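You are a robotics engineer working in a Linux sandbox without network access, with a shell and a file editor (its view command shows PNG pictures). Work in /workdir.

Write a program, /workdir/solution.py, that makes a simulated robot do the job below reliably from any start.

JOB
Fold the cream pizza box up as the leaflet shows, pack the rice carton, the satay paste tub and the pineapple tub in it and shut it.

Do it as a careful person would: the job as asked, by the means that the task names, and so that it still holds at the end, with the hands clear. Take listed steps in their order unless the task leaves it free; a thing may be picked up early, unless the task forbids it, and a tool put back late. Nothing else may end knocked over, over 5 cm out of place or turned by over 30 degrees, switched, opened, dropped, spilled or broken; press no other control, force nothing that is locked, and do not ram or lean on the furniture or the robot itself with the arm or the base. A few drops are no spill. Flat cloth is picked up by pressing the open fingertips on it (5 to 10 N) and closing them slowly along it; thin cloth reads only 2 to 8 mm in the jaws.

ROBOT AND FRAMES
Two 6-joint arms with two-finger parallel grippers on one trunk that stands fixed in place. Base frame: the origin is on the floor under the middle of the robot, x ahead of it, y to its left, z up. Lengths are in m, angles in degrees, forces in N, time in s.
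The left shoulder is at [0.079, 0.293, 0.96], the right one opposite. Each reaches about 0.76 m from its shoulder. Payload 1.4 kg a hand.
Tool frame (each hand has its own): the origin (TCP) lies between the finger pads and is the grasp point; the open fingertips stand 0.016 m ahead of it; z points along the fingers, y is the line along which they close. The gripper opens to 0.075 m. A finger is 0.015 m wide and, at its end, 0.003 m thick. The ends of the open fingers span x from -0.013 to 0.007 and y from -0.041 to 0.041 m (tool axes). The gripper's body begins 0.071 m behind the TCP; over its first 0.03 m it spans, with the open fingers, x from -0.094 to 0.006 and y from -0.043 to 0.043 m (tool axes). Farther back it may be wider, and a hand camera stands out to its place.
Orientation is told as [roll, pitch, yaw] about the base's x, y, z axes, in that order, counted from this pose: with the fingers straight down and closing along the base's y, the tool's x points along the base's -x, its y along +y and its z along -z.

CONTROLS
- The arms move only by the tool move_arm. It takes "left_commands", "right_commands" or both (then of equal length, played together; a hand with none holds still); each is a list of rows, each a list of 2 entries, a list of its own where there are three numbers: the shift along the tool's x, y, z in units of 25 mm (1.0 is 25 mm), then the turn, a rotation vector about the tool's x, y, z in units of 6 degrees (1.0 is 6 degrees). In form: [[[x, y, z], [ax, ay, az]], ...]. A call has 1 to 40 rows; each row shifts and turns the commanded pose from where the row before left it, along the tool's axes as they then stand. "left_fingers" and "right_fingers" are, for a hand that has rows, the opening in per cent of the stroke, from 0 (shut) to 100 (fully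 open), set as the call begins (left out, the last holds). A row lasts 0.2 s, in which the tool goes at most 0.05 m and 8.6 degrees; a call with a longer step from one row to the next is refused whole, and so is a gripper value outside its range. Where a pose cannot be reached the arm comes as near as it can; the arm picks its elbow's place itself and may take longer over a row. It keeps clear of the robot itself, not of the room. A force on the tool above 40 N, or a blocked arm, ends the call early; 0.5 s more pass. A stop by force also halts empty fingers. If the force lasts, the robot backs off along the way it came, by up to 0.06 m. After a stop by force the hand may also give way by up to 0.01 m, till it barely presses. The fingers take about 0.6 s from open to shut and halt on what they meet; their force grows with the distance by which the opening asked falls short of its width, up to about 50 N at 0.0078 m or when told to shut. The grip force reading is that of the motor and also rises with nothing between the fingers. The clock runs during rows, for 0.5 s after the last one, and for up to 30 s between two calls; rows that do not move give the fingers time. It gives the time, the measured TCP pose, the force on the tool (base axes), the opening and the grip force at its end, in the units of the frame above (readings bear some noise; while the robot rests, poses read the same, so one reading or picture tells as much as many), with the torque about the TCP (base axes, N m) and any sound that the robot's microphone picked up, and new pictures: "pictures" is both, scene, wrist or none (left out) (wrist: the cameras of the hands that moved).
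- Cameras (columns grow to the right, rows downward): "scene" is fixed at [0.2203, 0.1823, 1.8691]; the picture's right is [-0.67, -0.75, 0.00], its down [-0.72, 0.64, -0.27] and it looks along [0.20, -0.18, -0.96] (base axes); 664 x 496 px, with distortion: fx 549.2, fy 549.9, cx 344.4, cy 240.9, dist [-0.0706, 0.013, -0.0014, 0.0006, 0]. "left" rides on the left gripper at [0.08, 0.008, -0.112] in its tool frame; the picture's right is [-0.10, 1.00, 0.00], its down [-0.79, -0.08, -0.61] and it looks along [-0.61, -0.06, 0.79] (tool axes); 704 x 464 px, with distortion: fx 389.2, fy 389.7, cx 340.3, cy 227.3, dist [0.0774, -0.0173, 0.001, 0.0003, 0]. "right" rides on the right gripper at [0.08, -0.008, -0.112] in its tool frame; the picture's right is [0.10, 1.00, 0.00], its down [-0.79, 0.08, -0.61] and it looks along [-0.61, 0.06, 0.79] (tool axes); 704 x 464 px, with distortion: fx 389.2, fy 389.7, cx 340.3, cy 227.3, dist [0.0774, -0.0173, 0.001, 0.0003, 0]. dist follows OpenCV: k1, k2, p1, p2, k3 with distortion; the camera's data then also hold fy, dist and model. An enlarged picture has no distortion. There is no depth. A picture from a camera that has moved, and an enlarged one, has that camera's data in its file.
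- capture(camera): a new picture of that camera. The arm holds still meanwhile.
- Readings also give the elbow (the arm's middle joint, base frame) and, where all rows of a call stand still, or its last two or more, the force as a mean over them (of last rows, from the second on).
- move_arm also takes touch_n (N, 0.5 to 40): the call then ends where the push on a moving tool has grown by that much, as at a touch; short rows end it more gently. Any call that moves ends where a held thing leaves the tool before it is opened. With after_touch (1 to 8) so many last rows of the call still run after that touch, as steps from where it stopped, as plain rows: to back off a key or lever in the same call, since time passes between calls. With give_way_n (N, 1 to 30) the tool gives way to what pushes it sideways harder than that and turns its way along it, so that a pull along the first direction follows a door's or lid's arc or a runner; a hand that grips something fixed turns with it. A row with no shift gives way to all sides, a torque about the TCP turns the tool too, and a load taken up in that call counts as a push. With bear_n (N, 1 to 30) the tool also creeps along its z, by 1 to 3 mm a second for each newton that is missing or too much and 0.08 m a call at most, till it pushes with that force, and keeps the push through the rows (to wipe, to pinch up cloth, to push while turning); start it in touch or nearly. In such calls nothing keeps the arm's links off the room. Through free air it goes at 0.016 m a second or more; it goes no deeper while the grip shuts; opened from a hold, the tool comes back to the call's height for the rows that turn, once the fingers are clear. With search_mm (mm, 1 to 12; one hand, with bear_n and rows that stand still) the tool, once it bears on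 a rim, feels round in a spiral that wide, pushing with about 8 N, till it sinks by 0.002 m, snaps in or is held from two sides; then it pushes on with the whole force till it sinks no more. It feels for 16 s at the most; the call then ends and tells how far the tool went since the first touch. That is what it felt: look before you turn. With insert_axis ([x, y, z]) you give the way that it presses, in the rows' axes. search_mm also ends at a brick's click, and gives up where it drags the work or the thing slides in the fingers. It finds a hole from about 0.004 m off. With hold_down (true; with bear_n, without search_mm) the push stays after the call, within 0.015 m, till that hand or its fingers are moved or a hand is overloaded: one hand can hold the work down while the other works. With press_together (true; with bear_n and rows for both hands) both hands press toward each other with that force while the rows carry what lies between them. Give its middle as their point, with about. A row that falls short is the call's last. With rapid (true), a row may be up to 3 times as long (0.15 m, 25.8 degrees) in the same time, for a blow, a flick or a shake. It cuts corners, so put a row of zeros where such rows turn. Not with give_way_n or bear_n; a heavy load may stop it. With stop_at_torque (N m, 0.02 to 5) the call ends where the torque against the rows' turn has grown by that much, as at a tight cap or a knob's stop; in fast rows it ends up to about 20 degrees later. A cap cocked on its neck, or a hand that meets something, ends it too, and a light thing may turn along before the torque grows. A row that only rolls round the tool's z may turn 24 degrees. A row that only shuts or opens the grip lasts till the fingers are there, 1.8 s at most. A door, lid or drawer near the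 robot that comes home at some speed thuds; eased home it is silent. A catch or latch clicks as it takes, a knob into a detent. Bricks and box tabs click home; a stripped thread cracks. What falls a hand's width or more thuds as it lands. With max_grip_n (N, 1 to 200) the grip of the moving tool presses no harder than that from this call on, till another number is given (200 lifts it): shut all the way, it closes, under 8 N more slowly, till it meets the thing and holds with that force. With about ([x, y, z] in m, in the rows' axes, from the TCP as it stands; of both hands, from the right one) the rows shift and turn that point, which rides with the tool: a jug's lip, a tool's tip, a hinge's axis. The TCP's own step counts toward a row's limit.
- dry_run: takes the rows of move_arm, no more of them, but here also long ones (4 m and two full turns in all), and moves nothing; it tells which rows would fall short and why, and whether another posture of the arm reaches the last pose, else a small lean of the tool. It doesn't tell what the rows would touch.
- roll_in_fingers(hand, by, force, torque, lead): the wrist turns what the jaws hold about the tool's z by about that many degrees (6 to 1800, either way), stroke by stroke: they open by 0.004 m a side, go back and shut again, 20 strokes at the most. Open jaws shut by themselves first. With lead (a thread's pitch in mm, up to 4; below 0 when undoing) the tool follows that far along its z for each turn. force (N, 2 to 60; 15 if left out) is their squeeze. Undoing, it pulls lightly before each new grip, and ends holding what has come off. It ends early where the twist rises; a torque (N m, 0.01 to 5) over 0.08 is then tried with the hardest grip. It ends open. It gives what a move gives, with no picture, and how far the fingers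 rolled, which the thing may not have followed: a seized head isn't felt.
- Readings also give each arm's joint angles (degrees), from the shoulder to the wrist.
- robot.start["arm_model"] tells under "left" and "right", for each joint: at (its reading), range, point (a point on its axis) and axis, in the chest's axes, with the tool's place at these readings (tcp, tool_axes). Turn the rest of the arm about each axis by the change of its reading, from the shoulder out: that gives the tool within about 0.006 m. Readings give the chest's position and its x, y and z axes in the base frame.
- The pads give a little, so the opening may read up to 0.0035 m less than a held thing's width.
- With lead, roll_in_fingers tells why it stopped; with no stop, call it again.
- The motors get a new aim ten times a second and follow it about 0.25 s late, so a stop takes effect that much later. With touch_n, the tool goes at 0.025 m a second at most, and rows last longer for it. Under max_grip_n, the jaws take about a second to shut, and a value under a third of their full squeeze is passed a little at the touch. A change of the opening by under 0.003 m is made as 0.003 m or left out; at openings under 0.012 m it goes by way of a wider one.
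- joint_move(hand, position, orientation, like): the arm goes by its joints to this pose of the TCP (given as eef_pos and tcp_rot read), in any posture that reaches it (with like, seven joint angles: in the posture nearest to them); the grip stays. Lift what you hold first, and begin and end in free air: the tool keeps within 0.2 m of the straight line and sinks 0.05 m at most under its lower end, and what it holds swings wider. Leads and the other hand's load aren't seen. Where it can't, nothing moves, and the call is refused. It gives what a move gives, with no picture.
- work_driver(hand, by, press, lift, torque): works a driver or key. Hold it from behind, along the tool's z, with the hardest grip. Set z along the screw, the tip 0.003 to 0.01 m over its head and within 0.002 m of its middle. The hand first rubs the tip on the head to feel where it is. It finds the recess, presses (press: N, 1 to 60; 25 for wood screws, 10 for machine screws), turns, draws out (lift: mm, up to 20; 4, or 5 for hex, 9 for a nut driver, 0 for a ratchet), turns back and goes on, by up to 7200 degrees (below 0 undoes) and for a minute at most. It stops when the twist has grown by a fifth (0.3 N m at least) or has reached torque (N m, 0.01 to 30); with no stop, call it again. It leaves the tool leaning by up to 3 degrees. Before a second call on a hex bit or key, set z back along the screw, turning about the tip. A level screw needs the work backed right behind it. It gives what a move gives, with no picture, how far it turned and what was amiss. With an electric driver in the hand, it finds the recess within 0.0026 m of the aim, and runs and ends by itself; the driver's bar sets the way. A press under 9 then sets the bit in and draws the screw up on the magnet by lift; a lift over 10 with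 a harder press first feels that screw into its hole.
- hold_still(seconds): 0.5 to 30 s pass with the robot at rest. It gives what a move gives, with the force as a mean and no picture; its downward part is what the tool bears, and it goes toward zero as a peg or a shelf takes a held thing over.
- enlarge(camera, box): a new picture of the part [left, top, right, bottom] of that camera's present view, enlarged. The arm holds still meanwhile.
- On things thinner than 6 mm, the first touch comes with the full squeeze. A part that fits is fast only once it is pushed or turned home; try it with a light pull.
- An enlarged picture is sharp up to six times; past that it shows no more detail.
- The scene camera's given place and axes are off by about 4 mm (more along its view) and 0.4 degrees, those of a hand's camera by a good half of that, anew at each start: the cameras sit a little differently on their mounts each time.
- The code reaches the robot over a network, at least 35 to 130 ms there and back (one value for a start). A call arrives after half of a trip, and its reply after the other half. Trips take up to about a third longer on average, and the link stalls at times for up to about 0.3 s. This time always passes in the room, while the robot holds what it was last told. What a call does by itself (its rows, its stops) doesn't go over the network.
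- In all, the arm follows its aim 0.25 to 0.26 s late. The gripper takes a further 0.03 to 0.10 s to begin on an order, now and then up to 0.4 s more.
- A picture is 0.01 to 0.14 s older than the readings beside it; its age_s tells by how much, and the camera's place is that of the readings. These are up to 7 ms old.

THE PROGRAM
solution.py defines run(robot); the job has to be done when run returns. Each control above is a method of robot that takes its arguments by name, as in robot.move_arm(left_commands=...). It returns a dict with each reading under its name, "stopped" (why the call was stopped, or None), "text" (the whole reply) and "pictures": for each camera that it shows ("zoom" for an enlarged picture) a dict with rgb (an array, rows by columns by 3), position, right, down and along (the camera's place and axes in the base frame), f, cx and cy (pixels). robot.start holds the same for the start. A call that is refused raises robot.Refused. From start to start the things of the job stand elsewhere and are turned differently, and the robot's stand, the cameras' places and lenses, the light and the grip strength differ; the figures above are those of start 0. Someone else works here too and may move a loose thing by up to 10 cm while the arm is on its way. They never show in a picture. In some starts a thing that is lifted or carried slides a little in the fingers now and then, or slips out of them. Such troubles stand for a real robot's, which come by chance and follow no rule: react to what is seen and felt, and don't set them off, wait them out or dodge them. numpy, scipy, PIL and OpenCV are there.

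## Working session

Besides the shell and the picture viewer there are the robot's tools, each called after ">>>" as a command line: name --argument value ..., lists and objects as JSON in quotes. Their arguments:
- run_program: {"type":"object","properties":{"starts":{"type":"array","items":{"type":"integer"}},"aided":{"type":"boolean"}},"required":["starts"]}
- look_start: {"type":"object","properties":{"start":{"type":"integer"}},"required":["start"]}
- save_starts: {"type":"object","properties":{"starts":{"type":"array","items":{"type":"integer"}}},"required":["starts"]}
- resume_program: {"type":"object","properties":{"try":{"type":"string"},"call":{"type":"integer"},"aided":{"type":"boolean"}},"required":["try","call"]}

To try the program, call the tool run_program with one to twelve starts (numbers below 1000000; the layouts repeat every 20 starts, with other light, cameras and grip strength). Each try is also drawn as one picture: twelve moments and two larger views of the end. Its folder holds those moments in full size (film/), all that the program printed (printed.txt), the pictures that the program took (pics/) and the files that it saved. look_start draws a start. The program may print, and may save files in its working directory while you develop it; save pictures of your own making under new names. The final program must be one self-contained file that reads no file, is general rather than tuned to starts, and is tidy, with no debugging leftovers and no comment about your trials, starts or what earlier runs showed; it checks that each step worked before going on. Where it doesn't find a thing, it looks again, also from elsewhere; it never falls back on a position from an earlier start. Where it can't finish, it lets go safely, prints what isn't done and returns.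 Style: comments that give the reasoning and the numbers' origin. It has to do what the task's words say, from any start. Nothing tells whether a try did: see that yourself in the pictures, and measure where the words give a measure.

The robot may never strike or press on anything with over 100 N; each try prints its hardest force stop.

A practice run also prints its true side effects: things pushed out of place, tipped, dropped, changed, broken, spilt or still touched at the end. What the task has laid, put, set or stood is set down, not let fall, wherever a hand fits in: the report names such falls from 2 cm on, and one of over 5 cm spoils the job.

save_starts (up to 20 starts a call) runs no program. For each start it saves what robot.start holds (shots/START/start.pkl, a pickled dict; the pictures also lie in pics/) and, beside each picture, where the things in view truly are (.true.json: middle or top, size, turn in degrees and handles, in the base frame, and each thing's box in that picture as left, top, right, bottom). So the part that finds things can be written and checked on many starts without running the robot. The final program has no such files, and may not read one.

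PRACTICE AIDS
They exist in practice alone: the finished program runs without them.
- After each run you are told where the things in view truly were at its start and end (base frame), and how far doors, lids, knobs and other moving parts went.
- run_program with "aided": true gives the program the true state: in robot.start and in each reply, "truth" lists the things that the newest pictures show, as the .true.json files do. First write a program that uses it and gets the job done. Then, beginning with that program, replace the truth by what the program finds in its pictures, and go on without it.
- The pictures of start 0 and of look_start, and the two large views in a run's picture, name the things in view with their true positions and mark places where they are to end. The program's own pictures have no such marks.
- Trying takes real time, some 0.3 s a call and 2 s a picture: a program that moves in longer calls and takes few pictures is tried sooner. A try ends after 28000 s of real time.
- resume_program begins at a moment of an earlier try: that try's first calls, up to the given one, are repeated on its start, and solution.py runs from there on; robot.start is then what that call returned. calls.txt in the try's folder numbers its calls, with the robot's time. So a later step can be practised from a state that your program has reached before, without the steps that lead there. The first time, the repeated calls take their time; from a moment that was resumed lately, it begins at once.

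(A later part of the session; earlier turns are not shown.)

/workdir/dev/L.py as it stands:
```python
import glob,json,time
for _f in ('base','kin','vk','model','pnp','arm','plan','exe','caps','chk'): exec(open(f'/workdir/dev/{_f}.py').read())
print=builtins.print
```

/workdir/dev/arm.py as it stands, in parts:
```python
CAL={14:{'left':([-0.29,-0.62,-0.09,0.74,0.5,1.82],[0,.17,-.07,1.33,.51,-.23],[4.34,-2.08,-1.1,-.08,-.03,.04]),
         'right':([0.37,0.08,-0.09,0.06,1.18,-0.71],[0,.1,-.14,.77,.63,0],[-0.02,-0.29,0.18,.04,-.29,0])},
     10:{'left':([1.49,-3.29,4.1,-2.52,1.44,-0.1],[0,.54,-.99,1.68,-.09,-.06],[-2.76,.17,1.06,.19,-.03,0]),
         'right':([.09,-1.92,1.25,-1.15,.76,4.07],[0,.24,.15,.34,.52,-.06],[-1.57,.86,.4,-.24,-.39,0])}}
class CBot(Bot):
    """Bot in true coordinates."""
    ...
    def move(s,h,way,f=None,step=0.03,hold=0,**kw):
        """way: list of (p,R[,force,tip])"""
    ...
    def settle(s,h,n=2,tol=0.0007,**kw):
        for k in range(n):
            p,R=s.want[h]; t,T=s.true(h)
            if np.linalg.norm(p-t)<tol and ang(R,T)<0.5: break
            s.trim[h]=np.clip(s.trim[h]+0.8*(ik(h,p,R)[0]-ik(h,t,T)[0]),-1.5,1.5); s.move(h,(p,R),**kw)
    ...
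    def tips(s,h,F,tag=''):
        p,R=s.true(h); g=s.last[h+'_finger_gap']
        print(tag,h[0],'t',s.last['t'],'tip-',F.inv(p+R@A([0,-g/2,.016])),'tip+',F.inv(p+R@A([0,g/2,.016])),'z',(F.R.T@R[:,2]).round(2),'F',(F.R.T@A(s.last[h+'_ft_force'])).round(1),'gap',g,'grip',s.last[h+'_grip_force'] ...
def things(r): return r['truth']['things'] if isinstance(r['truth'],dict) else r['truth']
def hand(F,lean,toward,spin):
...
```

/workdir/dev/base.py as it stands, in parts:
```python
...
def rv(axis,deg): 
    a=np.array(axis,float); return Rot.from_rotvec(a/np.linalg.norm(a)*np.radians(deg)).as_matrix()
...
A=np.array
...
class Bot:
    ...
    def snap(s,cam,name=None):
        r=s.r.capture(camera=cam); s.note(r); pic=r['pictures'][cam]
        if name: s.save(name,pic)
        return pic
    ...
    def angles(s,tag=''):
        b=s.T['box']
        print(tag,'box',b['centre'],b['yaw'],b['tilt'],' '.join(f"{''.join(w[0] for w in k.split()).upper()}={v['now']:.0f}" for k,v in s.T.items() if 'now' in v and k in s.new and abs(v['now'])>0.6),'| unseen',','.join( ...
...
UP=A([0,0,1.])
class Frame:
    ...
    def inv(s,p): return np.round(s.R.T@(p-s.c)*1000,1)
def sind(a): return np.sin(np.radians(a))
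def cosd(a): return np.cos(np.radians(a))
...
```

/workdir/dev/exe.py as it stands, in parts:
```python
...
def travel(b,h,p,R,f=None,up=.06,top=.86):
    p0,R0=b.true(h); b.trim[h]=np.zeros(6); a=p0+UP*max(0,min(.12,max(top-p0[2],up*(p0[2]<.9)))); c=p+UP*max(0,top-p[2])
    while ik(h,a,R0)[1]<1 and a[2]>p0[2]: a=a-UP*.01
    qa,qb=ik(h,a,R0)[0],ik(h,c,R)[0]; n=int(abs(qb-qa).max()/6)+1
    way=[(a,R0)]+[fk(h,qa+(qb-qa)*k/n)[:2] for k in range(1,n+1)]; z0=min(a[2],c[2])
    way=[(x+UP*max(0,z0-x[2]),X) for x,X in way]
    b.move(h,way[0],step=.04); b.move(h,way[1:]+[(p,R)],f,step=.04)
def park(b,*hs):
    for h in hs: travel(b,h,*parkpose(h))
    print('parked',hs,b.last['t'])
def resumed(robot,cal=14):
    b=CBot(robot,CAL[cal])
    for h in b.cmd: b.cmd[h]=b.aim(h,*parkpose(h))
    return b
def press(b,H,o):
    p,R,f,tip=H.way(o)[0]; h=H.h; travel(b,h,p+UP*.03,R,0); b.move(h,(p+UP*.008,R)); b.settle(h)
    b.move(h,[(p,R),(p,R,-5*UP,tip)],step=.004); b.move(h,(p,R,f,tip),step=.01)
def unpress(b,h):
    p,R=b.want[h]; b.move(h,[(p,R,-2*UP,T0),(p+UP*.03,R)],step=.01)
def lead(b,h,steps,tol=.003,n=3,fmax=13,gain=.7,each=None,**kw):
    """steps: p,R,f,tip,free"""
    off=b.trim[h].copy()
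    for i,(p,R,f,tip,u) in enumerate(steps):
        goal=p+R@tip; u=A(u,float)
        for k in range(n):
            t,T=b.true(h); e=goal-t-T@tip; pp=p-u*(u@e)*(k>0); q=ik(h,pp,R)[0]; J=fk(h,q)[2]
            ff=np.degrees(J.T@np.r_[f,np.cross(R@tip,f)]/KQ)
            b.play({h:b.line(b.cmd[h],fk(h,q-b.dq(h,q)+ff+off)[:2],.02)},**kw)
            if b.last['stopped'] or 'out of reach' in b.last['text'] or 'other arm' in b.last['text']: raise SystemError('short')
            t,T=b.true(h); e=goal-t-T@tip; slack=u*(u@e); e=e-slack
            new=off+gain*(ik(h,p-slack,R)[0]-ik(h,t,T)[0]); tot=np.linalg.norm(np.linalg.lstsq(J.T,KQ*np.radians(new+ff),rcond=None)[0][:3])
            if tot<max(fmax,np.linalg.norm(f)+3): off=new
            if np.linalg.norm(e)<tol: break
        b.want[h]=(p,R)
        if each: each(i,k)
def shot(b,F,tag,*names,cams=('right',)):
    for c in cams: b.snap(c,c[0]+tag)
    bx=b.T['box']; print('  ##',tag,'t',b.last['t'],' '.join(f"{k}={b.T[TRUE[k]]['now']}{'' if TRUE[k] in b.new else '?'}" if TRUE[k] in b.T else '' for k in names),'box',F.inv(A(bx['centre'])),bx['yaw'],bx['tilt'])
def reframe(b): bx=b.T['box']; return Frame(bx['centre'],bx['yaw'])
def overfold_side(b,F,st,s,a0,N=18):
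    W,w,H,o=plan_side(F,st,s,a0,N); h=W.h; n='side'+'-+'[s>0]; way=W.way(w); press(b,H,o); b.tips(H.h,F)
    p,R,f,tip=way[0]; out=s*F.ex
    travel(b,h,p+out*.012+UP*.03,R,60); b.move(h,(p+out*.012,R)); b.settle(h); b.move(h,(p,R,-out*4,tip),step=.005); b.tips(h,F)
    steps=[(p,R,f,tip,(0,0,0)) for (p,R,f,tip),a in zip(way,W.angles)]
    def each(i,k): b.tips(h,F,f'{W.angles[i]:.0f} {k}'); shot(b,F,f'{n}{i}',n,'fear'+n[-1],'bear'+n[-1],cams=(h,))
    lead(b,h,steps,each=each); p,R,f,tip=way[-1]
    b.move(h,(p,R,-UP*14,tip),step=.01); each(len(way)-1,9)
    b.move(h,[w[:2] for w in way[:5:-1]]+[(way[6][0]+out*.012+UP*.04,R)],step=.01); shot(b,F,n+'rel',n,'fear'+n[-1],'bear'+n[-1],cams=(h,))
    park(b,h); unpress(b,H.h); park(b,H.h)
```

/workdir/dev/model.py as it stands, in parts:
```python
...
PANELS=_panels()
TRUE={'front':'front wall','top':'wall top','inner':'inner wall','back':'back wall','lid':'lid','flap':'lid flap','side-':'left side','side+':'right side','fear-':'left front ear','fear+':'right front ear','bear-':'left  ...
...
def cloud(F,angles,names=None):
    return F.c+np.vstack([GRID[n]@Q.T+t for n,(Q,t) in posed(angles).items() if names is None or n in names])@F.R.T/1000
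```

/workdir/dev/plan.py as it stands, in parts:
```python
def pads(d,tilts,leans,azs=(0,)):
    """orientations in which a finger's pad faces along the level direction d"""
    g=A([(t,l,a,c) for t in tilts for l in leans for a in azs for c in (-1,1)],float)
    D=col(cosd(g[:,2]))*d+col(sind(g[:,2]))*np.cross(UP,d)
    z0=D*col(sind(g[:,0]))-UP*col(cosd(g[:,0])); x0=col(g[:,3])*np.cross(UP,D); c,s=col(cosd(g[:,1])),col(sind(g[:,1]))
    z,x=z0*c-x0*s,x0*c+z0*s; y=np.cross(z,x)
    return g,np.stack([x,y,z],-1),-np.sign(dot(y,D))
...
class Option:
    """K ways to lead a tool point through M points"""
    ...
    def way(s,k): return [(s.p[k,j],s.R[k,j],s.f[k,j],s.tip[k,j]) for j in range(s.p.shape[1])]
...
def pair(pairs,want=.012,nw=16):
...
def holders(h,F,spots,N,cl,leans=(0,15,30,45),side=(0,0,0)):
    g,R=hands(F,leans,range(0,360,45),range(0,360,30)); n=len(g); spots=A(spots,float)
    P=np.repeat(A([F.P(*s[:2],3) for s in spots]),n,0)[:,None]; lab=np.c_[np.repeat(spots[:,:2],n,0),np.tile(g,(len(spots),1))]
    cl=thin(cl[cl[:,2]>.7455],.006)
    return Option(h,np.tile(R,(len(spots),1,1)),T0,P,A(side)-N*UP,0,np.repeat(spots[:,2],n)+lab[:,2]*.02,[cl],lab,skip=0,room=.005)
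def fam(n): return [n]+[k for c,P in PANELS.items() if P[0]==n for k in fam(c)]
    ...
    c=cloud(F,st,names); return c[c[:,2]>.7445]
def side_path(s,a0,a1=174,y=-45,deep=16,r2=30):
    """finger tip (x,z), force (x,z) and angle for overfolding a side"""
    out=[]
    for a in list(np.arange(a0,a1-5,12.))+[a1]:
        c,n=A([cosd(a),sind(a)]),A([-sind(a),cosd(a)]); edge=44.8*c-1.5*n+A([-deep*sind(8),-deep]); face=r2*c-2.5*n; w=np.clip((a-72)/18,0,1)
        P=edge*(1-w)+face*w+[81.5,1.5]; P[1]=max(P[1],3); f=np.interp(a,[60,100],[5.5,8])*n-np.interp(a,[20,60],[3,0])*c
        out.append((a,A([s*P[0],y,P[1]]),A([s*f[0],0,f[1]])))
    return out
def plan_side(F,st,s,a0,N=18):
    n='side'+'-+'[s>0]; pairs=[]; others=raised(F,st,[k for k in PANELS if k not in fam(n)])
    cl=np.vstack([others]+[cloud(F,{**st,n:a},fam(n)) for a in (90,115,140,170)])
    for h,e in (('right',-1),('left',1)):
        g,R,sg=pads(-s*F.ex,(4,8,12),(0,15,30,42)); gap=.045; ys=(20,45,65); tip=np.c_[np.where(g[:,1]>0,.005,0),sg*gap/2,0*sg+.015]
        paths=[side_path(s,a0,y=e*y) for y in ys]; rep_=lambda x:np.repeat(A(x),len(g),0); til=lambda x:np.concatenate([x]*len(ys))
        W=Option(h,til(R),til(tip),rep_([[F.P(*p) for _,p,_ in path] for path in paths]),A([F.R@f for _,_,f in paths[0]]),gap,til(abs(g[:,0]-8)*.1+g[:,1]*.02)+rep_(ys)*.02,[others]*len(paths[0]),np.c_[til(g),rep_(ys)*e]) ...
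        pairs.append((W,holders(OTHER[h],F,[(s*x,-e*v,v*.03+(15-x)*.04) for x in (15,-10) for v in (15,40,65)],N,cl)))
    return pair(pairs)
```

```bash
cd /workdir; dev/lg | tail -50
```

```text
PLAN right [  8.  42.   0.   1. -65.] cost 4.2 m 28 off 70 | hold left [-10.  15.   0.   0. 240.] cost 3.2 m 28 off 57 | apart 22
 l t 258.4 tip- [-10.2  16.7   1.6] tip+ [-10.2  16.7   1.6] z [ 0.    0.01 -1.  ] F [-0.9  0.8 19.2] gap 0.0 grip 37.1
 r t 269.2 tip- [113.8 -58.9   3.7] tip+ [ 69.3 -59.1  11.5] z [-0.13  0.67 -0.73] F [6.1 0.7 1.2] gap 0.0452 grip 1.6
29 2 r t 271.8 tip- [112.5 -57.    9. ] tip+ [ 68.  -57.5  16.3] z [-0.13  0.68 -0.72] F [ 1.2 -1.1 -0.5] gap 0.0451 grip 0.2
  ## side+0 t 271.8 side+=38.1 fear+=17.0 bear+=0.0 box [0. 0. 1.] -1.0 0
41 2 r t 274.6 tip- [113.5 -60.9  15.7] tip+ [ 68.8 -61.   22.2] z [-0.11  0.67 -0.74] F [ 5.   1.6 -2.6] gap 0.0452 grip 0.9
  ## side+1 t 274.6 side+=42.7 fear+=17.0 bear+=0.0 box [0. 0. 1.] -1.0 0
53 0 r t 275.6 tip- [109.5 -60.3  21.1] tip+ [ 64.7 -60.5  27.1] z [-0.1   0.67 -0.74] F [ 2.3  0.4 -1.8] gap 0.0452 grip 1.1
  ## side+2 t 275.6 side+=47.8 fear+=17.0 bear+=0.0 box [0. 0. 1.] -1.0 0
65 1 r t 277.4 tip- [101.3 -63.1  28.3] tip+ [ 56.5 -63.1  34.3] z [-0.1   0.67 -0.74] F [ 3.4  1.8 -3.7] gap 0.0452 grip 1.8
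  ## side+3 t 277.4 side+=57.8 fear+=17.0 bear+=0.0 box [0. 0. 1.] -2.0 0
77 0 r t 278.6 tip- [ 93.  -62.8  32.1] tip+ [ 48.  -62.9  38.3] z [-0.1   0.67 -0.74] F [ 6.3  0.6 -0.7] gap 0.0454 grip 1.8
  ## side+4 t 278.6 side+=68.6 fear+=17.0 bear+=0.0 box [0. 0. 1.] -2.0 0
89 2 r t 281.3 tip- [ 82.4 -62.9  34.3] tip+ [ 37.5 -62.6  41. ] z [-0.11  0.67 -0.74] F [ 3.6 -1.6  2.1] gap 0.0454 grip 1.7
  ## side+5 t 281.3 side+=82.7 fear+=17.0 bear+=0.0 box [-1. -0.  1.] -2.0 0
101 0 r t 282.3 tip- [ 79.9 -62.3  33.1] tip+ [ 34.9 -62.1  39.5] z [-0.1   0.67 -0.74] F [6.  0.7 2.1] gap 0.0454 grip 1.9
  ## side+6 t 282.3 side+=84.9 fear+=17.0 bear+=0.0 box [-1. -0.  1.] -2.0 0
113 2 r t 284.9 tip- [ 70.8 -63.4  26.8] tip+ [ 25.8 -63.4  33.4] z [-0.11  0.65 -0.75] F [ 5.  -0.4  2.1] gap 0.0455 grip 2.4
  ## side+7 t 284.9 side+=96.3 fear+=17.0 bear+=0.0 box [-3.  -0.1  1. ] -3.0 0
125 2 r t 287.6 tip- [ 67.6 -64.1  27.9] tip+ [ 22.5 -63.6  33.9] z [-0.09  0.66 -0.74] F [ 6.4 -1.3  0.6] gap 0.0455 grip 2.8
  ## side+8 t 287.6 side+=96.5 fear+=16.9 bear+=0.0 box [-4.  -1.1  1. ] -4.0 0
137 2 r t 290.3 tip- [ 66.7 -63.3  26.2] tip+ [ 21.2 -63.   31.9] z [-0.09  0.66 -0.74] F [ 6.4 -3.1  2.7] gap 0.0458 grip 3.1
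  ## side+9 t 290.3 side+=96.7 fear+=16.7 bear+=0.0 box [-5.  -1.1  1. ] -4.0 0
149 2 r t 292.9 tip- [ 66.1 -62.3  24.8] tip+ [ 20.6 -61.9  29.6] z [-0.07  0.67 -0.74] F [ 8.9 -0.6  1.7] gap 0.0458 grip 3.7
  ## side+10 t 292.9 side+=96.8 fear+=16.6 bear+=0.0 box [-5.  -0.1  1. ] -4.0 0
161 2 r t 295.6 tip- [ 65.4 -59.2  19.8] tip+ [ 19.8 -59.1  24.3] z [-0.07  0.68 -0.73] F [ 6.4 -4.   4.4] gap 0.0458 grip 4.3
  ## side+11 t 295.6 side+=96.7 fear+=16.4 bear+=0.0 box [-5.  -0.1  1. ] -4.0 0
174 2 r t 298.2 tip- [ 64.9 -57.8  15.3] tip+ [ 19.2 -57.7  19.6] z [-0.07  0.68 -0.73] F [10.6 -2.4  5.7] gap 0.0459 grip 4.2
  ## side+12 t 298.2 side+=96.6 fear+=16.4 bear+=0.0 box [-5.  -0.1  1. ] -4.0 0
174 9 r t 300.4 tip- [ 68.8 -65.8  -1.1] tip+ [ 23.9 -64.9   2.7] z [-0.05  0.65 -0.76] F [ 1.8 -0.5 10.2] gap 0.0451 grip 0.6
  ## side+12 t 300.4 side+=85.7 fear+=16.4 bear+=0.0 box [-6.  -0.1  1. ] -4.0 0
  ## side+rel t 305.0 side+=56.2 fear+=16.4 bear+=0.0 box [-7.  -1.1  1. ] -4.0 0
parked ('right',) 311.2
parked ('left',) 318.9
```

```bash
cd /workdir; cat >> dev/plan.py <<'E'
def tipped(F,st,s,a):
    """points of the blank while all but side s is swung up by a about that side's crease"""
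    n='side'+'-+'[s>0]; piv=F.P(s*81.5,0,1.5); c=cloud(F,st,[k for k in PANELS if k not in fam(n)])
    c=piv+(c-piv)@rv(s*F.ey,a).T; return c[c[:,2]>.7455]
def plan_seesaw(F,st,s,top=45,N=22):
    b=st.get('side'+'+-'[s>0],0); angs=[0,3,6,10,15,20,26,32,38,top]; pairs=[]; piv=F.P(s*81.5,0,1.5); d=s*F.ex
    cl=np.vstack([tipped(F,st,s,a) for a in (top/2,top+8)])
    for h in ('right','left'):
        g,R,sg=pads(d,(8,14),(0,15,30,42)); gap=.06; ys=(-50,-10,30,65); tip=np.c_[np.where(g[:,1]>0,.005,0),sg*gap/2,0*sg+.015]
        deep=min(10,44.8*sind(b)); e=[F.P(-s*(81.5+44.8*cosd(b)),y,1+44.8*sind(b)) for y in ys]
        P=A([[piv+rv(s*F.ey,a)@(x-piv)-UP*deep/1000 for a in angs] for x in e]); f=A([rv(s*F.ey,a)@(d*np.interp(a,[15,40],[4,1.5])+UP*min(2,a*.2)) for a in angs])
        rep_=lambda x:np.repeat(A(x),len(g),0); til=lambda x:np.concatenate([x]*len(ys))
        W=Option(h,til(R),til(tip),rep_(P),f,gap,til(abs(g[:,0]-14)*.05+g[:,1]*.03)+abs(rep_(ys)-40)*.02,[],np.c_[til(g),rep_(ys)]); W.angles=angs
        pairs.append((W,holders(OTHER[h],F,[(s*94,v,abs(v-50)*.03) for v in (0,30,60)],N,cl)))
    return pair(pairs)
E
cat >> dev/exe.py <<'E'
def seesaw(b,F,st,s,top=45):
    W,w,H,o=plan_seesaw(F,st,s,top); h=W.h; n='side'+'-+'[s>0]; way=W.way(w); press(b,H,o); b.tips(H.h,F)
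    p,R,f,tip=way[0]; out=-s*F.ex; flat=st.get('side'+'+-'[s>0],0)<3
    travel(b,h,p+out*.007+UP*.03,R,80); b.move(h,(p+out*.007+UP*.008,R)); b.settle(h)
    b.move(h,[(p+out*.007,R),(p+out*.007,R,-UP*2*flat,tip)],step=.003); b.move(h,(p,R,f-UP*2*flat,tip),step=.004); b.tips(h,F)
    for i,j in ((1,4),(4,7),(7,10)):
        b.move(h,way[i:j],step=.01); b.tips(h,F); shot(b,F,f'ss{n}{i}',n,'side'+'+-'[s>0],'back','lid','wing'+n[-1],cams=(h,H.h))
    b.move(h,[w[:2] for w in way[::-1]]+[(p+out*.012+UP*.004,R),(p+out*.012+UP*.04,R)],step=.02); shot(b,F,f'ss{n}rel',n,'back','lid','wing'+n[-1],cams=(h,H.h))
    park(b,h); unpress(b,H.h); park(b,H.h); shot(b,F,f'ss{n}end',n,'back','lid','wing'+n[-1],cams=('scene',))
E
cat > dev/e20.py <<'E'
def state(b): return {k:b.T[v]['now'] for k,v in TRUE.items() if v in b.T}
def run(robot):
    b=CBot(robot,CAL[14]); park(b,'left','right'); b.snap('scene')
    seesaw(b,reframe(b),{},1)
    seesaw(b,reframe(b),state(b),-1)
E
python3 - <<'E'
exec(open('/workdir/dev/L.py').read())
for c,yaw in (((.385,.036),-4),((.329,.077),18),((.36,.12),0),((.36,.22),0),((.32,.22),0),((.43,.1),0)):
    F=Frame(c,yaw); print(c,yaw)
    for s in (1,-1):
        try: plan_seesaw(F,{'side+':14*(s<0)},s)
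        except SystemError as e: print(e)
E
dev/mk e20
```

```text
(0.385, 0.036) -4
PLAN right [14. 42.  0. -1. 30.] cost 2.5 m 45 off 35 | hold left [ 94.  60.   0.   0. 240.] cost 2.8 m 22 off 85 | apart 24
PLAN right [ 8. 42.  0.  1. 30.] cost 2.8 m 19 off 33 | hold left [-94.  60.  15. 225.  90.] cost 2.0 m 57 off 48 | apart 36
(0.329, 0.077) 18
PLAN right [  8.  30.   0.  -1. -50.] cost 4.2 m 41 off 41 | hold left [ 94.  60.   0.   0. 120.] cost 1.7 m 48 off 47 | apart 42
PLAN right [  8.  42.   0.   1. -50.] cost 4.8 m 13 off 32 | hold left [-94.  60.   0.   0.  90.] cost 1.0 m 46 off 24 | apart 14
(0.36, 0.12) 0
PLAN right [14. 30.  0. -1. 30.] cost 2.1 m 33 off 34 | hold left [ 94.  60.  15.  45. 240.] cost 2.7 m 29 off 71 | apart 17
PLAN right [  8.  42.   0.   1. -10.] cost 3.7 m 14 off 33 | hold left [-94.  60.  15. 225.  90.] cost 1.7 m 38 off 38 | apart 25
(0.36, 0.22) 0
PLAN right [ 14.  42.   0.  -1. -10.] cost 3.4 m 32 off 37 | hold left [ 94.  60.   0.   0. 240.] cost 2.1 m 47 off 60 | apart 37
no plan right [64, 0, 0, 0, 0] | left [900, 548, 386, 207, 21] | left [64, 48, 48, 48, 48] | right [900, 112, 0, 0, 0]
(0.32, 0.22) 0
no plan right [64, 14, 14, 0, 0] | left [900, 509, 356, 355, 130] | left [64, 25, 25, 0, 0] | right [900, 35, 0, 0, 0]
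no plan right [64, 2, 2, 2, 2] | left [900, 512, 351, 116, 1] | left [64, 52, 52, 52, 52] | right [900, 137, 0, 0, 0]
(0.43, 0.1) 0
PLAN right [14. 42.  0. -1. 30.] cost 2.7 m 41 off 40 | hold left [ 94.  60.   0.   0. 240.] cost 2.9 m 15 off 87 | apart 15
PLAN left [ 8. 42.  0. -1. 30.] cost 2.7 m 16 off 31 | hold right [-94.  30.  15. 225. 240.] cost 4.0 m 18 off 103 | apart 15
```

>>> run_program --starts '[14]' --aided true

```text
start 14: the program ran to its end; ended at 115 s after 68 calls; force stops 0; side effects: none; picture: runs/037_start14/film.png
truly, at the start (base frame, m): cream pizza box middle [0.385, 0.036, 0.742], turned -4.0 degrees; rice carton middle [0.541, -0.269, 0.764], turned -99.0 degrees; cream pizza box inside top [0.385, 0.038, 0.743], turned -4.0 degrees; satay paste tub middle [0.37, -0.243, 0.765], turned -99.0 degrees; pineapple tub middle [0.454, -0.256, 0.765], turned -99.0 degrees; cream pizza box left side middle [0.281, 0.043, 0.742], turned to -0.0 degrees (shut 90.0, open 0.0); cream pizza box left back ear middle [0.288, 0.151, 0.742], turned to -0.0 degrees (shut 90.0, open 0.0); rice kit board middle [0.454, -0.256, 0.744], turned -99.0 degrees; cream pizza box back wall middle [0.392, 0.145, 0.742], turned to -0.0 degrees (shut 90.0, open 0.0); cream pizza box inner wall middle [0.374, -0.124, 0.742], turned to 0.0 degrees (shut 90.0, open 0.0); cream pizza box wall top middle [0.376, -0.099, 0.742], turned to 0.0 degrees (shut 90.0, open 0.0); cream pizza box left front ear middle [0.274, -0.069, 0.742], turned to -0.0 degrees (shut 90.0, open 0.0); cream pizza box front wall middle [0.377, -0.073, 0.742], turned to -0.0 degrees (shut 90.0, open 0.0); cream pizza box right side middle [0.489, 0.029, 0.742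], turned to -0.0 degrees (shut 90.0, open 0.0); cream pizza box left lid wing middle [0.305, 0.258, 0.741], turned to 0.0 degrees (shut 90.0, open 0.0); cream pizza box right back ear middle [0.496, 0.137, 0.742], turned to -0.0 degrees (shut 90.0, open 0.0)
truly, at the end (base frame, m): cream pizza box middle [0.385, 0.035, 0.741], turned -4.0 degrees; rice carton middle [0.541, -0.269, 0.764], turned -99.0 degrees; cream pizza box inside top [0.385, 0.037, 0.743], turned -4.0 degrees; satay paste tub middle [0.37, -0.243, 0.765], turned -99.0 degrees; pineapple tub middle [0.454, -0.256, 0.765], turned -99.0 degrees; cream pizza box lid flap middle [0.406, 0.347, 0.742], turned to 0.1 degrees (shut 90.0, open 0.0); cream pizza box left lid wing middle [0.306, 0.258, 0.742], turned to 1.4 degrees (shut 90.0, open 0.0); cream pizza box lid middle [0.399, 0.248, 0.742], turned to -0.1 degrees (shut 90.0, open 0.0); rice kit board middle [0.454, -0.256, 0.744], turned -99.0 degrees; cream pizza box left back ear middle [0.289, 0.151, 0.746], turned to 1.3 degrees (shut 90.0, open 0.0); cream pizza box right lid wing middle [0.494, 0.245, 0.742], turned to 1.0 degrees (shut 90.0, open 0.0); cream pizza box back wall middle [0.392, 0.144, 0.742], turned to 0.1 degrees (shut 90.0, open 0.0); cream pizza box inner wall middle [0.374, -0.125, 0.742], turned to -0.0 degrees (shut 90.0, open 0.0); cream pizza box wall top middle [0.376, -0.099, 0.742], turned to -0.0 degrees (shut 90.0, open 0.0); cream pizza box left front ear middle [0.274, -0.069, 0.745], turned to 0.0 degrees (shut 90.0, open 0.0); cream pizza box right back ear middle [0.496, 0.137, 0.743], turned to 0.8 degrees (shut 90.0, open 0.0)
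truly, parts that move: cream pizza box left side turns from 90 (shut) to 0 (open) degrees: -0 at the start, -0.1 to 41.1 on the way, 9.1 at the end; cream pizza box left back ear turns from 90 (shut) to 0 (open) degrees: -0 at the start, -0 to 1.4 on the way, 1.3 at the end; cream pizza box back wall turns from 90 (shut) to 0 (open) degrees: -0 at the start, -0 to 13.3 on the way, 0.1 at the end; cream pizza box inner wall turns from 90 (shut) to 0 (open) degrees: 0 at the start, 0 to 0 on the way, -0 at the end; cream pizza box wall top turns from 90 (shut) to 0 (open) degrees: 0 at the start, 0 to 0 on the way, -0 at the end; cream pizza box left front ear turns from 90 (shut) to 0 (open) degrees: -0 at the start, -0.2 to -0 on the way, 0 at the end; cream pizza box front wall turns from 90 (shut) to 0 (open) degrees: -0 at the start, -0 to 0.2 on the way, 0.1 at the end; cream pizza box right side turns from 90 (shut) to 0 (open) degrees: -0 at the start, -0 to 8.3 on the way, 2.4 at the end
```

```bash
cd /workdir; dev/lg | tail -50
```

```text
parked ('left', 'right') 7.1
PLAN right [14. 42.  0. -1. 30.] cost 2.5 m 45 off 35 | hold left [ 94.  60.   0.   0. 240.] cost 2.8 m 22 off 85 | apart 24
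 l t 18.5 tip- [93.8 60.8 -1.1] tip+ [93.8 60.8 -1.1] z [-0.    0.01 -1.  ] F [-1.2  1.2 21.9] gap 0.0 grip 38.3
 r t 33.6 tip- [-67.5  31.7  19.1] tip+ [-126.    31.9    4.4] z [ 0.18  0.66 -0.72] F [-5.  -3.1  6. ] gap 0.0603 grip 1.6
 r t 35.6 tip- [-63.8  32.9  49.9] tip+ [-122.5   33.    35.1] z [ 0.18  0.66 -0.73] F [-3.2  0.1 -1.2] gap 0.0605 grip 2.1
  ## ssside+1 t 35.6 side+=7.6 side-=1.5 back=2.5 lid=0.3 wing+=0.4 box [ 1.   0.1 12. ] -4.0 8
 r t 37.8 tip- [-28.6  39.7 122.8] tip+ [-85.9  42.  104.7] z [ 0.24  0.69 -0.68] F [ 0.6 -1.4 -1.4] gap 0.0601 grip 0.0
  ## ssside+4 t 37.8 side+=0.1 side-=0.7 back=0.2 lid=-0.2 wing+=1.1 box [0. 0. 2.] -4.0 0
 r t 40.1 tip- [  8.4  34.  172.3] tip+ [-48.9  36.1 154.4] z [ 0.24  0.68 -0.7 ] F [ 0.4 -0.3 -0.6] gap 0.0601 grip 0.0
  ## ssside+7 t 40.1 side+=0.1 side-=0.7 back=0.2 lid=-0.2 wing+=1.1 box [0. 0. 2.] -4.0 0
  ## ssside+rel t 44.5 side+=0.0 back=0.2 lid=-0.2 wing+=1.1 box [0. 0. 2.] -4.0 0
parked ('right',) 52.7
parked ('left',) 60.2
  ## ssside+end t 60.2 side+=0.7? back=0.1 lid=-0.1 wing+=1.1 box [0. 0. 2.] -4.0 0
PLAN right [ 8. 42.  0.  1. 30.] cost 2.8 m 18 off 33 | hold left [-94.  60.   0.   0.  60.] cost 1.7 m 42 off 46 | apart 15
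 l t 72.5 tip- [-95.6  59.9   2.3] tip+ [-95.6  59.9   2.3] z [-0. -0. -1.] F [-1.2  0.9 24.1] gap 0.0 grip 37.9
 r t 86.5 tip- [122.1  33.6   1.9] tip+ [62.6 33.2 11.1] z [-0.12  0.67 -0.73] F [ 1.4 -1.7  1.8] gap 0.0602 grip 1.3
 r t 88.6 tip- [120.9  33.5  37.1] tip+ [61.2 33.2 46. ] z [-0.11  0.68 -0.73] F [ 6.6  1.1 -0.7] gap 0.0603 grip 1.3
  ## ssside-1 t 88.6 side-=8.4 side+=4.1 back=2.7 lid=0.4 wing-=0.5 box [-1.  -0.1 13. ] -4.0 8
 r t 91.0 tip- [105.8  33.   89.3] tip+ [46.1 33.1 97.9] z [-0.1   0.67 -0.73] F [ 6.1  2.9 -1.3] gap 0.0603 grip 1.0
  ## ssside-4 t 91.0 side-=22.9 side+=6.3 back=6.7 lid=2.5 wing-=1.6 box [-7.  -0.5 33. ] -4.0 23
 r t 93.7 tip- [ 68.7  32.  145.5] tip+ [  9.   32.1 153.5] z [-0.1   0.67 -0.74] F [ 1.8 -2.5 -0.2] gap 0.0603 grip 1.9
  ## ssside-7 t 93.7 side-=41.1 side+=8.3 back=13.3 lid=5.6 wing-=3.7 box [-21.   -0.5  55. ] -4.0 41
  ## ssside-rel t 98.1 side-=1.9 back=0.3 lid=-0.2 wing-=1.4 box [ 0.1 -1.   4. ] -4.0 2
parked ('right',) 104.7
parked ('left',) 114.8
  ## ssside-end t 114.8 side-=9.1? back=0.1 lid=-0.1 wing-=1.4 box [ 0.1 -1.   1. ] -4.0 0
```

```bash
cd /workdir; python3 - <<'E'
s=open('dev/plan.py').read()
s=s.replace("d*np.interp(a,[15,40],[4,1.5])+UP*min(2,a*.2)","d*np.interp(a,[20,50],[7,4])+UP*min(2,a*.2)").replace("angs=[0,3,6,10,15,20,26,32,38,top]","angs=[0,3,6,10,15,21,28,35,42,top]").replace("def plan_seesaw(F,st,s,top=45,N=22)","def plan_seesaw(F,st,s,top=50,N=20)")
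s=s.replace("for v in (0,30,60)],N,cl","for v in (-60,-30,0,30,60)],N,cl").replace("abs(v-50)*.03","abs(v-30)*.02").replace("ys=(-50,-10,30,65)","ys=(-70,-30,15,60)").replace("abs(rep_(ys)-40)*.02","abs(rep_(ys)-20)*.015")
open('dev/plan.py','w').write(s)
s=open('dev/exe.py').read()
s=s.replace("def seesaw(b,F,st,s,top=45)","def seesaw(b,F,st,s,top=50)")
s=s.replace("b.move(h,[w[:2] for w in way[::-1]]+[(p+out*.012+UP*.004,R),(p+out*.012+UP*.04,R)],step=.02)","p=way[3][0]; b.move(h,[(w[0],R,w[2]*.5,tip) for w in way[:3:-1]]+[(p+out*.015,R),(p+out*.015+UP*.04,R)],step=.02)")
s=s.replace("goal=p+R@tip; u=A(u,float)","p=p+f*.0006; goal=p+R@tip; u=A(u,float)")
s+='''def state(b): return {k:b.T[v]['now'] for k,v in TRUE.items() if v in b.T}
def look(b,tag=''):
    b.snap('scene'); print('  ##',tag,{k:v for k,v in state(b).items() if abs(v)>1},'unseen',[k for k,v in TRUE.items() if v not in b.new],b.T['box']['centre'],b.T['box']['yaw']); return reframe(b),state(b)
'''
open('dev/exe.py','w').write(s)
E
cat > dev/e20.py <<'E'
def run(robot):
    b=CBot(robot,CAL[14]); park(b,'left','right')
    seesaw(b,*look(b),1)
    seesaw(b,*look(b),-1)
    F,st=look(b); overfold_side(b,F,st,1,st['side+'])
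    F,st=look(b); overfold_side(b,F,st,-1,st['side-']); look(b)
E
dev/mk e20
```

```text
(no output)
```

>>> run_program --starts '[14]' --aided true

```text
start 14: the program crashed; ended at 176 s after 136 calls; force stops 0; side effects: kit box right side is still touched; picture: runs/038_start14/film.png
truly, at the start (base frame, m): cream pizza box middle [0.385, 0.036, 0.742], turned -4.0 degrees; rice carton middle [0.541, -0.269, 0.764], turned -99.0 degrees; cream pizza box inside top [0.385, 0.038, 0.743], turned -4.0 degrees; satay paste tub middle [0.37, -0.243, 0.765], turned -99.0 degrees; pineapple tub middle [0.454, -0.256, 0.765], turned -99.0 degrees; cream pizza box left side middle [0.281, 0.043, 0.742], turned to -0.0 degrees (shut 90.0, open 0.0); cream pizza box left back ear middle [0.288, 0.151, 0.742], turned to -0.0 degrees (shut 90.0, open 0.0); rice kit board middle [0.454, -0.256, 0.744], turned -99.0 degrees; cream pizza box back wall middle [0.392, 0.145, 0.742], turned to -0.0 degrees (shut 90.0, open 0.0); cream pizza box inner wall middle [0.374, -0.124, 0.742], turned to 0.0 degrees (shut 90.0, open 0.0); cream pizza box wall top middle [0.376, -0.099, 0.742], turned to 0.0 degrees (shut 90.0, open 0.0); cream pizza box left front ear middle [0.274, -0.069, 0.742], turned to -0.0 degrees (shut 90.0, open 0.0); cream pizza box front wall middle [0.377, -0.073, 0.742], turned to -0.0 degrees (shut 90.0, open 0.0); cream pizza box right side middle [0.489, 0.029, 0.742], turned to -0.0 degrees (shut 90.0, open 0.0); cream pizza box left lid wing middle [0.305, 0.258, 0.741], turned to 0.0 degrees (shut 90.0, open 0.0); cream pizza box right back ear middle [0.496, 0.137, 0.742], turned to -0.0 degrees (shut 90.0, open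 0.0)
truly, at the end (base frame, m): cream pizza box middle [0.365, 0.037, 0.742], turned -10.0 degrees; rice carton middle [0.541, -0.269, 0.764], turned -99.0 degrees; cream pizza box inside top [0.366, 0.038, 0.743], turned -10.0 degrees; satay paste tub middle [0.37, -0.243, 0.765], turned -99.0 degrees; pineapple tub middle [0.454, -0.256, 0.765], turned -99.0 degrees; cream pizza box right front ear middle [0.437, -0.09, 0.761], turned to 0.0 degrees (shut 90.0, open 0.0); cream pizza box right side middle [0.457, 0.02, 0.761], turned to 59.8 degrees (shut 90.0, open 0.0); cream pizza box back wall middle [0.384, 0.144, 0.742], turned to 0.3 degrees (shut 90.0, open 0.0); cream pizza box front wall middle [0.346, -0.071, 0.742], turned to 0.4 degrees (shut 90.0, open 0.0); cream pizza box left side middle [0.263, 0.055, 0.747], turned to 15.1 degrees (shut 90.0, open 0.0); cream pizza box wall top middle [0.342, -0.097, 0.742], turned to -0.0 degrees (shut 90.0, open 0.0); cream pizza box inner wall middle [0.337, -0.122, 0.742], turned to -0.0 degrees (shut 90.0, open 0.0); cream pizza box right back ear middle [0.475, 0.127, 0.761], turned to 0.6 degrees (shut 90.0, open 0.0); cream pizza box left back ear middle [0.283, 0.161, 0.748], turned to 0.8 degrees (shut 90.0, open 0.0); cream pizza box left front ear middle [0.244, -0.056, 0.747], turned to 0.0 degrees (shut 90.0, open 0.0); cream pizza box lid middle [0.402, 0.247, 0.742], turned to -0.4 degrees (shut 90.0, open 0.0)
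truly, parts that move: cream pizza box left side turns from 90 (shut) to 0 (open) degrees: -0 at the start, -0.1 to 45.2 on the way, 15.1 at the end; cream pizza box left back ear turns from 90 (shut) to 0 (open) degrees: -0 at the start, -0.1 to 0.8 on the way, 0.8 at the end; cream pizza box back wall turns from 90 (shut) to 0 (open) degrees: -0 at the start, -0 to 15.3 on the way, 0.3 at the end; cream pizza box inner wall turns from 90 (shut) to 0 (open) degrees: 0 at the start, 0 to 0 on the way, -0 at the end; cream pizza box wall top turns from 90 (shut) to 0 (open) degrees: 0 at the start, 0 to 0 on the way, -0 at the end; cream pizza box left front ear turns from 90 (shut) to 0 (open) degrees: -0 at the start, -0.2 to -0 on the way, 0 at the end; cream pizza box front wall turns from 90 (shut) to 0 (open) degrees: -0 at the start, -0 to 1.8 on the way, 0.4 at the end; cream pizza box right side turns from 90 (shut) to 0 (open) degrees: -0 at the start, -0 to 101.7 on the way, 59.8 at the end
Traceback (most recent call last):
  File "solution.py", line 546, in run
    F,st=look(b); overfold_side(b,F,st,1,st['side+'])
                  ~~~~~~~~~~~~~^^^^^^^^^^^^^^^^^^^^^^
  File "solution.py", line 526, in overfold_side
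    lead(b,h,steps,each=each); p,R,f,tip=way[-1]
    ~~~~^^^^^^^^^^^^^^^^^^^^^
  File "solution.py", line 509, in lead
    if b.last['stopped'] or 'out of reach' in b.last['text'] or 'other arm' in b.last['text']: raise SystemError('short')
                                                                                               ^^^^^^^^^^^^^^^^^^^^^^^^^^
SystemError: short
```

```bash
cd /workdir; dev/lg | sed 's/tip+ \[[^]]*\] z \[[^]]*\]/&/; s/ z \[[^]]*\]//; s/ gap.*//' | tail -90
```

```text
parked ('left', 'right') 7.0
  ##  {} unseen ['front', 'side-', 'side+', 'fear+'] [0.385, 0.036, 0.742] -4.0
PLAN right [14. 42.  0. -1. 15.] cost 2.9 m 42 off 53 | hold left [ 94.  30.   0.   0. 240.] cost 2.4 m 18 off 81 | apart 21
 l t 18.7 tip- [93.3 31.8 -0.4] tip+ [93.3 31.8 -0.4] F [ 0.7  0.8 20.4]
 r t 34.9 tip- [-66.   17.3  20.3] tip+ [-124.5   17.8    5. ] F [-7.9 -1.1  2.5]
 r t 36.9 tip- [-63.2  18.   49.7] tip+ [-121.8   18.6   34.4] F [-4.5  0.7 -2.2]
  ## ssside+1 t 36.9 side+=7.6 side-=1.6 back=2.4 lid=-0.1? wing+=0.4 box [ 1.   0.1 12. ] -4.0 8
 r t 39.0 tip- [-44.6  17.6 108.6] tip+ [-103.3   17.6   94. ] F [-6.7 -2.8  0.2]
  ## ssside+4 t 39.0 side+=24.1 side-=4.4 back=7.0 lid=2.7 wing+=1.7 box [ 7.1 -0.5 35. ] -4.0 24
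 r t 41.4 tip- [ 25.4  15.2 181.2] tip+ [-31.7  17.1 162.5] F [-1.3 -1.6 -0.6]
  ## ssside+7 t 41.4 side+=2.5 side-=0.6 back=0.4 lid=-0.2 wing+=1.5 box [0. 0. 5.] -4.0 3
  ## ssside+rel t 45.3 side+=2.5 back=0.4 lid=-0.2 wing+=1.5 box [0. 0. 5.] -4.0 3
parked ('right',) 53.5
parked ('left',) 61.2
  ## ssside+end t 61.2 side+=8.3? back=0.1 lid=-0.1 wing+=1.4 box [0. 0. 1.] -4.0 0
  ##  {'side+': 8.3, 'wing+': 1.4} unseen ['front', 'side-', 'side+', 'fear+'] [0.385, 0.036, 0.741] -4.0
PLAN right [14. 42.  0.  1. 15.] cost 3.5 m 13 off 55 | hold left [-94.  30.   0.   0.  60.] cost 1.3 m 46 off 44 | apart 18
 l t 74.9 tip- [-95.2  28.5   2.5] tip+ [-95.2  28.5   2.5] F [ 0.9 -0.7 21.5]
 r t 89.2 tip- [118.4  19.6   3.3] tip+ [60.2 19.1 19.9] F [ 5.7 -1.5  0.5]
 r t 91.0 tip- [113.7  19.6  35.8] tip+ [55.6 19.6 52.9] F [ 6.3 -1.1 -0.5]
  ## ssside-1 t 91.0 side-=7.0 side+=20.2 back=2.3 lid=-0.1? wing-=0.4 box [-1.  -0.1 11. ] -4.0 7
 r t 93.3 tip- [92.7 18.1 94. ] tip+ [ 34.5  17.8 110.6] F [8.7 2.6 0.7]
  ## ssside-4 t 93.3 side-=23.1 side+=25.5 back=6.7 lid=2.5 wing-=1.6 box [-7.  -0.5 34. ] -4.0 23
 r t 96.1 tip- [ 43.8  16.6 151.6] tip+ [-14.3  16.6 167.7] F [5.2 0.9 0.3]
  ## ssside-7 t 96.1 side-=45.2 side+=25.2 back=15.3 lid=6.6 wing-=4.2 box [-25.   -0.7  60. ] -4.0 45
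  ## ssside-rel t 100.2 side-=12.4 back=3.0 lid=1.2 wing-=2.3 box [-3.  -0.2 19. ] -4.0 12
parked ('right',) 107.6
parked ('left',) 117.3
  ## ssside-end t 117.3 side-=15.0? back=0.3 lid=-0.4 wing-=1.4 box [-0.9 -1.1  1. ] -4.0 0
  ##  {'side-': 15.0, 'side+': 12.6, 'wing-': 1.4, 'wing+': 1.4} unseen ['front', 'side-', 'side+', 'fear+'] [0.384, 0.035, 0.741] -4.0
PLAN right [  8.  42.   0.   1. -65.] cost 4.3 m 33 off 71 | hold left [-10.  15.   0.   0. 240.] cost 3.2 m 30 off 57 | apart 22
 l t 129.7 tip- [-12.   16.1   1.3] tip+ [-12.   16.1   1.3] F [-0.8  1.5 18.3]
 r t 140.5 tip- [121.4 -60.3   1.7] tip+ [ 76.5 -60.8   8.5] F [4.9 0.  0.8]
13 0 r t 141.6 tip- [121.3 -58.3   9.1] tip+ [ 76.6 -58.7  15.7] F [ 3.3 -0.9 -2.4]
  ## side+0 t 141.6 side+=20.2 fear+=0.0 bear+=0.6 box [0. 0. 1.] -4.0 0
25 1 r t 143.4 tip- [118.9 -59.3  10.5] tip+ [ 73.9 -59.4  16.7] F [ 3.9 -1.4 -0.6]
  ## side+1 t 143.4 side+=23.3 fear+=0.0 bear+=0.6 box [0. 0. 1.] -4.0 0
37 2 r t 146.0 tip- [115.1 -60.8  15.5] tip+ [ 70.  -60.8  21.4] F [ 5.3 -0.5 -2.4]
  ## side+2 t 146.0 side+=30.0 fear+=0.0 bear+=0.6 box [-1.  -0.1  1. ] -4.0 0
49 2 r t 148.7 tip- [105. -64.  23.] tip+ [ 60.1 -63.6  30.1] F [ 3.9 -1.7 -2.8]
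  ## side+3 t 148.7 side+=40.7 fear+=0.0 bear+=0.6 box [-4.  -0.3  1. ] -6.0 0
61 2 r t 151.4 tip- [101.3 -63.2  28.1] tip+ [ 56.3 -62.8  34.4] F [ 9.  -1.9 -2. ]
  ## side+4 t 151.4 side+=48.3 fear+=0.0 bear+=0.6 box [-5.  -0.3  1. ] -6.0 0
73 2 r t 154.3 tip- [ 83.7 -57.5  32.8] tip+ [ 39.1 -58.   40.4] F [ 1.1 -1.7  1.4]
  ## side+5 t 154.3 side+=74.2 fear+=0.0 bear+=0.6 box [-5.  -0.3  1. ] -6.0 0
85 2 r t 157.0 tip- [ 80.3 -57.7  33.7] tip+ [ 35.4 -58.   40.1] F [5.2 0.8 1.8]
  ## side+6 t 157.0 side+=78.1 fear+=0.0 bear+=0.6 box [-5.  -0.3  1. ] -6.0 0
97 2 r t 159.7 tip- [ 73.9 -59.   33. ] tip+ [ 28.9 -59.4  39.5] F [6.9 1.7 1.8]
  ## side+7 t 159.7 side+=87.3 fear+=0.0 bear+=0.6 box [-5.  -0.3  1. ] -6.0 0
109 2 r t 162.3 tip- [ 67.4 -64.   27.4] tip+ [ 22.4 -63.8  34.2] F [5.2 0.7 0.6]
  ## side+8 t 162.3 side+=91.5 fear+=0.0 bear+=0.6 box [-6.9 -1.5  1. ] -7.0 0
121 2 r t 165.0 tip- [ 66.7 -64.   26.2] tip+ [ 21.6 -63.6  32.4] F [ 5.2 -0.7  3. ]
  ## side+9 t 165.0 side+=91.5 fear+=0.0 bear+=0.6 box [-6.9 -1.5  1. ] -7.0 0
133 2 r t 167.7 tip- [ 64.7 -63.3  23.5] tip+ [ 19.5 -63.   29.2] F [ 5.4 -1.6  1.5]
  ## side+10 t 167.7 side+=95.1 fear+=0.0 bear+=0.6 box [-6.9 -1.5  1. ] -7.0 0
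145 2 r t 170.3 tip- [ 62.1 -62.4  21.5] tip+ [ 16.9 -62.1  26.7] F [ 6.6 -1.5  4.8]
  ## side+11 t 170.3 side+=101.7 fear+=0.0 bear+=0.6 box [-6.9 -1.5  1. ] -7.0 0
157 2 r t 173.1 tip- [ 62.6 -60.   15.7] tip+ [ 17.  -59.8  20.6] F [ 7.  -2.8  5.8]
  ## side+12 t 173.1 side+=100.6 fear+=0.0 bear+=0.6 box [-7.9 -1.6  1. ] -7.0 0
   >> stops so far: 1
   >> stopped in row 1 (right hand): the arm was blocked (hand on something outside); the commanded pose is now the measured one
STOP stopped in row 1 (right hand): the arm was blocked (hand on something outside); the commanded pose is now the measured one
    ~~~~^^^^^^^^^^^^^^^^^^^^^
  File "solution.py", line 509, in lead
    if b.last['stopped'] or 'out of reach' in b.last['text'] or 'other arm' in b.last['text']: raise SystemError('short')
                                                                                               ^^^^^^^^^^^^^^^^^^^^^^^^^^
SystemError: short
```

```bash
cd /workdir; python3 - <<'E'
s=open('dev/plan.py').read()
a=s.index("def side_path"); z=s.index("def plan_side")
s=s[:a]+'''def side_path(s,a0,a1=176,y=-45):
    """finger tip (x,z), force (x,z) and angle for overfolding a side"""
    out=[]
    for a in list(np.arange(a0,a1-5,12.))+[a1]:
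        c,n=A([cosd(a),sind(a)]),A([-sind(a),cosd(a)]); deep=np.interp(a,[60,90],[16,9])
        edge=44.8*c-1.5*n+A([-deep*sind(8),-deep]); face=np.interp(a,[90,130,176],[36,38,36])*c-2.5*n; w=np.clip((a-78)/12,0,1)
        P=edge*(1-w)+face*w+[81.5,1.5]; P[1]=max(P[1],2); f=np.interp(a,[60,100],[6,7.5])*n-np.interp(a,[20,60],[4,0])*c
        out.append((a,A([s*P[0],y,P[1]]),A([s*f[0],0,f[1]])))
    return out
'''+s[z:]
s=s.replace("for v in (15,40,65)],N,cl)","for v in (15,40,65)],N,cl,side=s*F.ex*4)")
open('dev/plan.py','w').write(s)
s=open('dev/exe.py').read()
s=s.replace("def overfold_side(b,F,st,s,a0,N=18)","def overfold_side(b,F,st,s,a0,N=22)").replace("fmax=13","fmax=14")
s=s.replace("b.tips(h,F,f'{W.angles[i]:.0f} {k}'); shot(","b.tips(h,F,f'{W.angles[i]:.0f} {k}'); i%2 or shot(")
s=s.replace("each(len(way)-1,9)","b.tips(h,F); shot(b,F,n+'down',n,cams=(h,))")
open('dev/exe.py','w').write(s)
s=open('dev/arm.py').read()
a=s.index("        print(tag,h[0],'t'"); z=s.index("def things")
s=s[:a]+"        print(tag,h[0],'t',s.last['t'],F.inv(p+R@A([0,-g/2,.016])),F.inv(p+R@A([0,g/2,.016])) if g>.002 else '','F',(F.R.T@A(s.last[h+'_ft_force'])).round(0),*(('gap',g,s.last[h+'_grip_force']) if .001<g<.03 else ()))\n"+s[z:]
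open('dev/arm.py','w').write(s)
E
cat > dev/e21.py <<'E'
def run(robot):
    b=resumed(robot)
    F,st=look(b); st={'side-':15,'side+':12.6}; overfold_side(b,F,st,1,st['side+'])
    F,_=look(b); st['side+']=b.T['right side']['now']; overfold_side(b,F,st,-1,st['side-']); look(b)
E
cat > dev/call <<'E'
#!/bin/bash
# call NNN time -> call number
grep -m1 " $2 s" /workdir/runs/$1*/calls.txt
E
chmod +x dev/call; dev/call 038 117.3; dev/mk e21
```

```text
69 117.3 s move_arm
```

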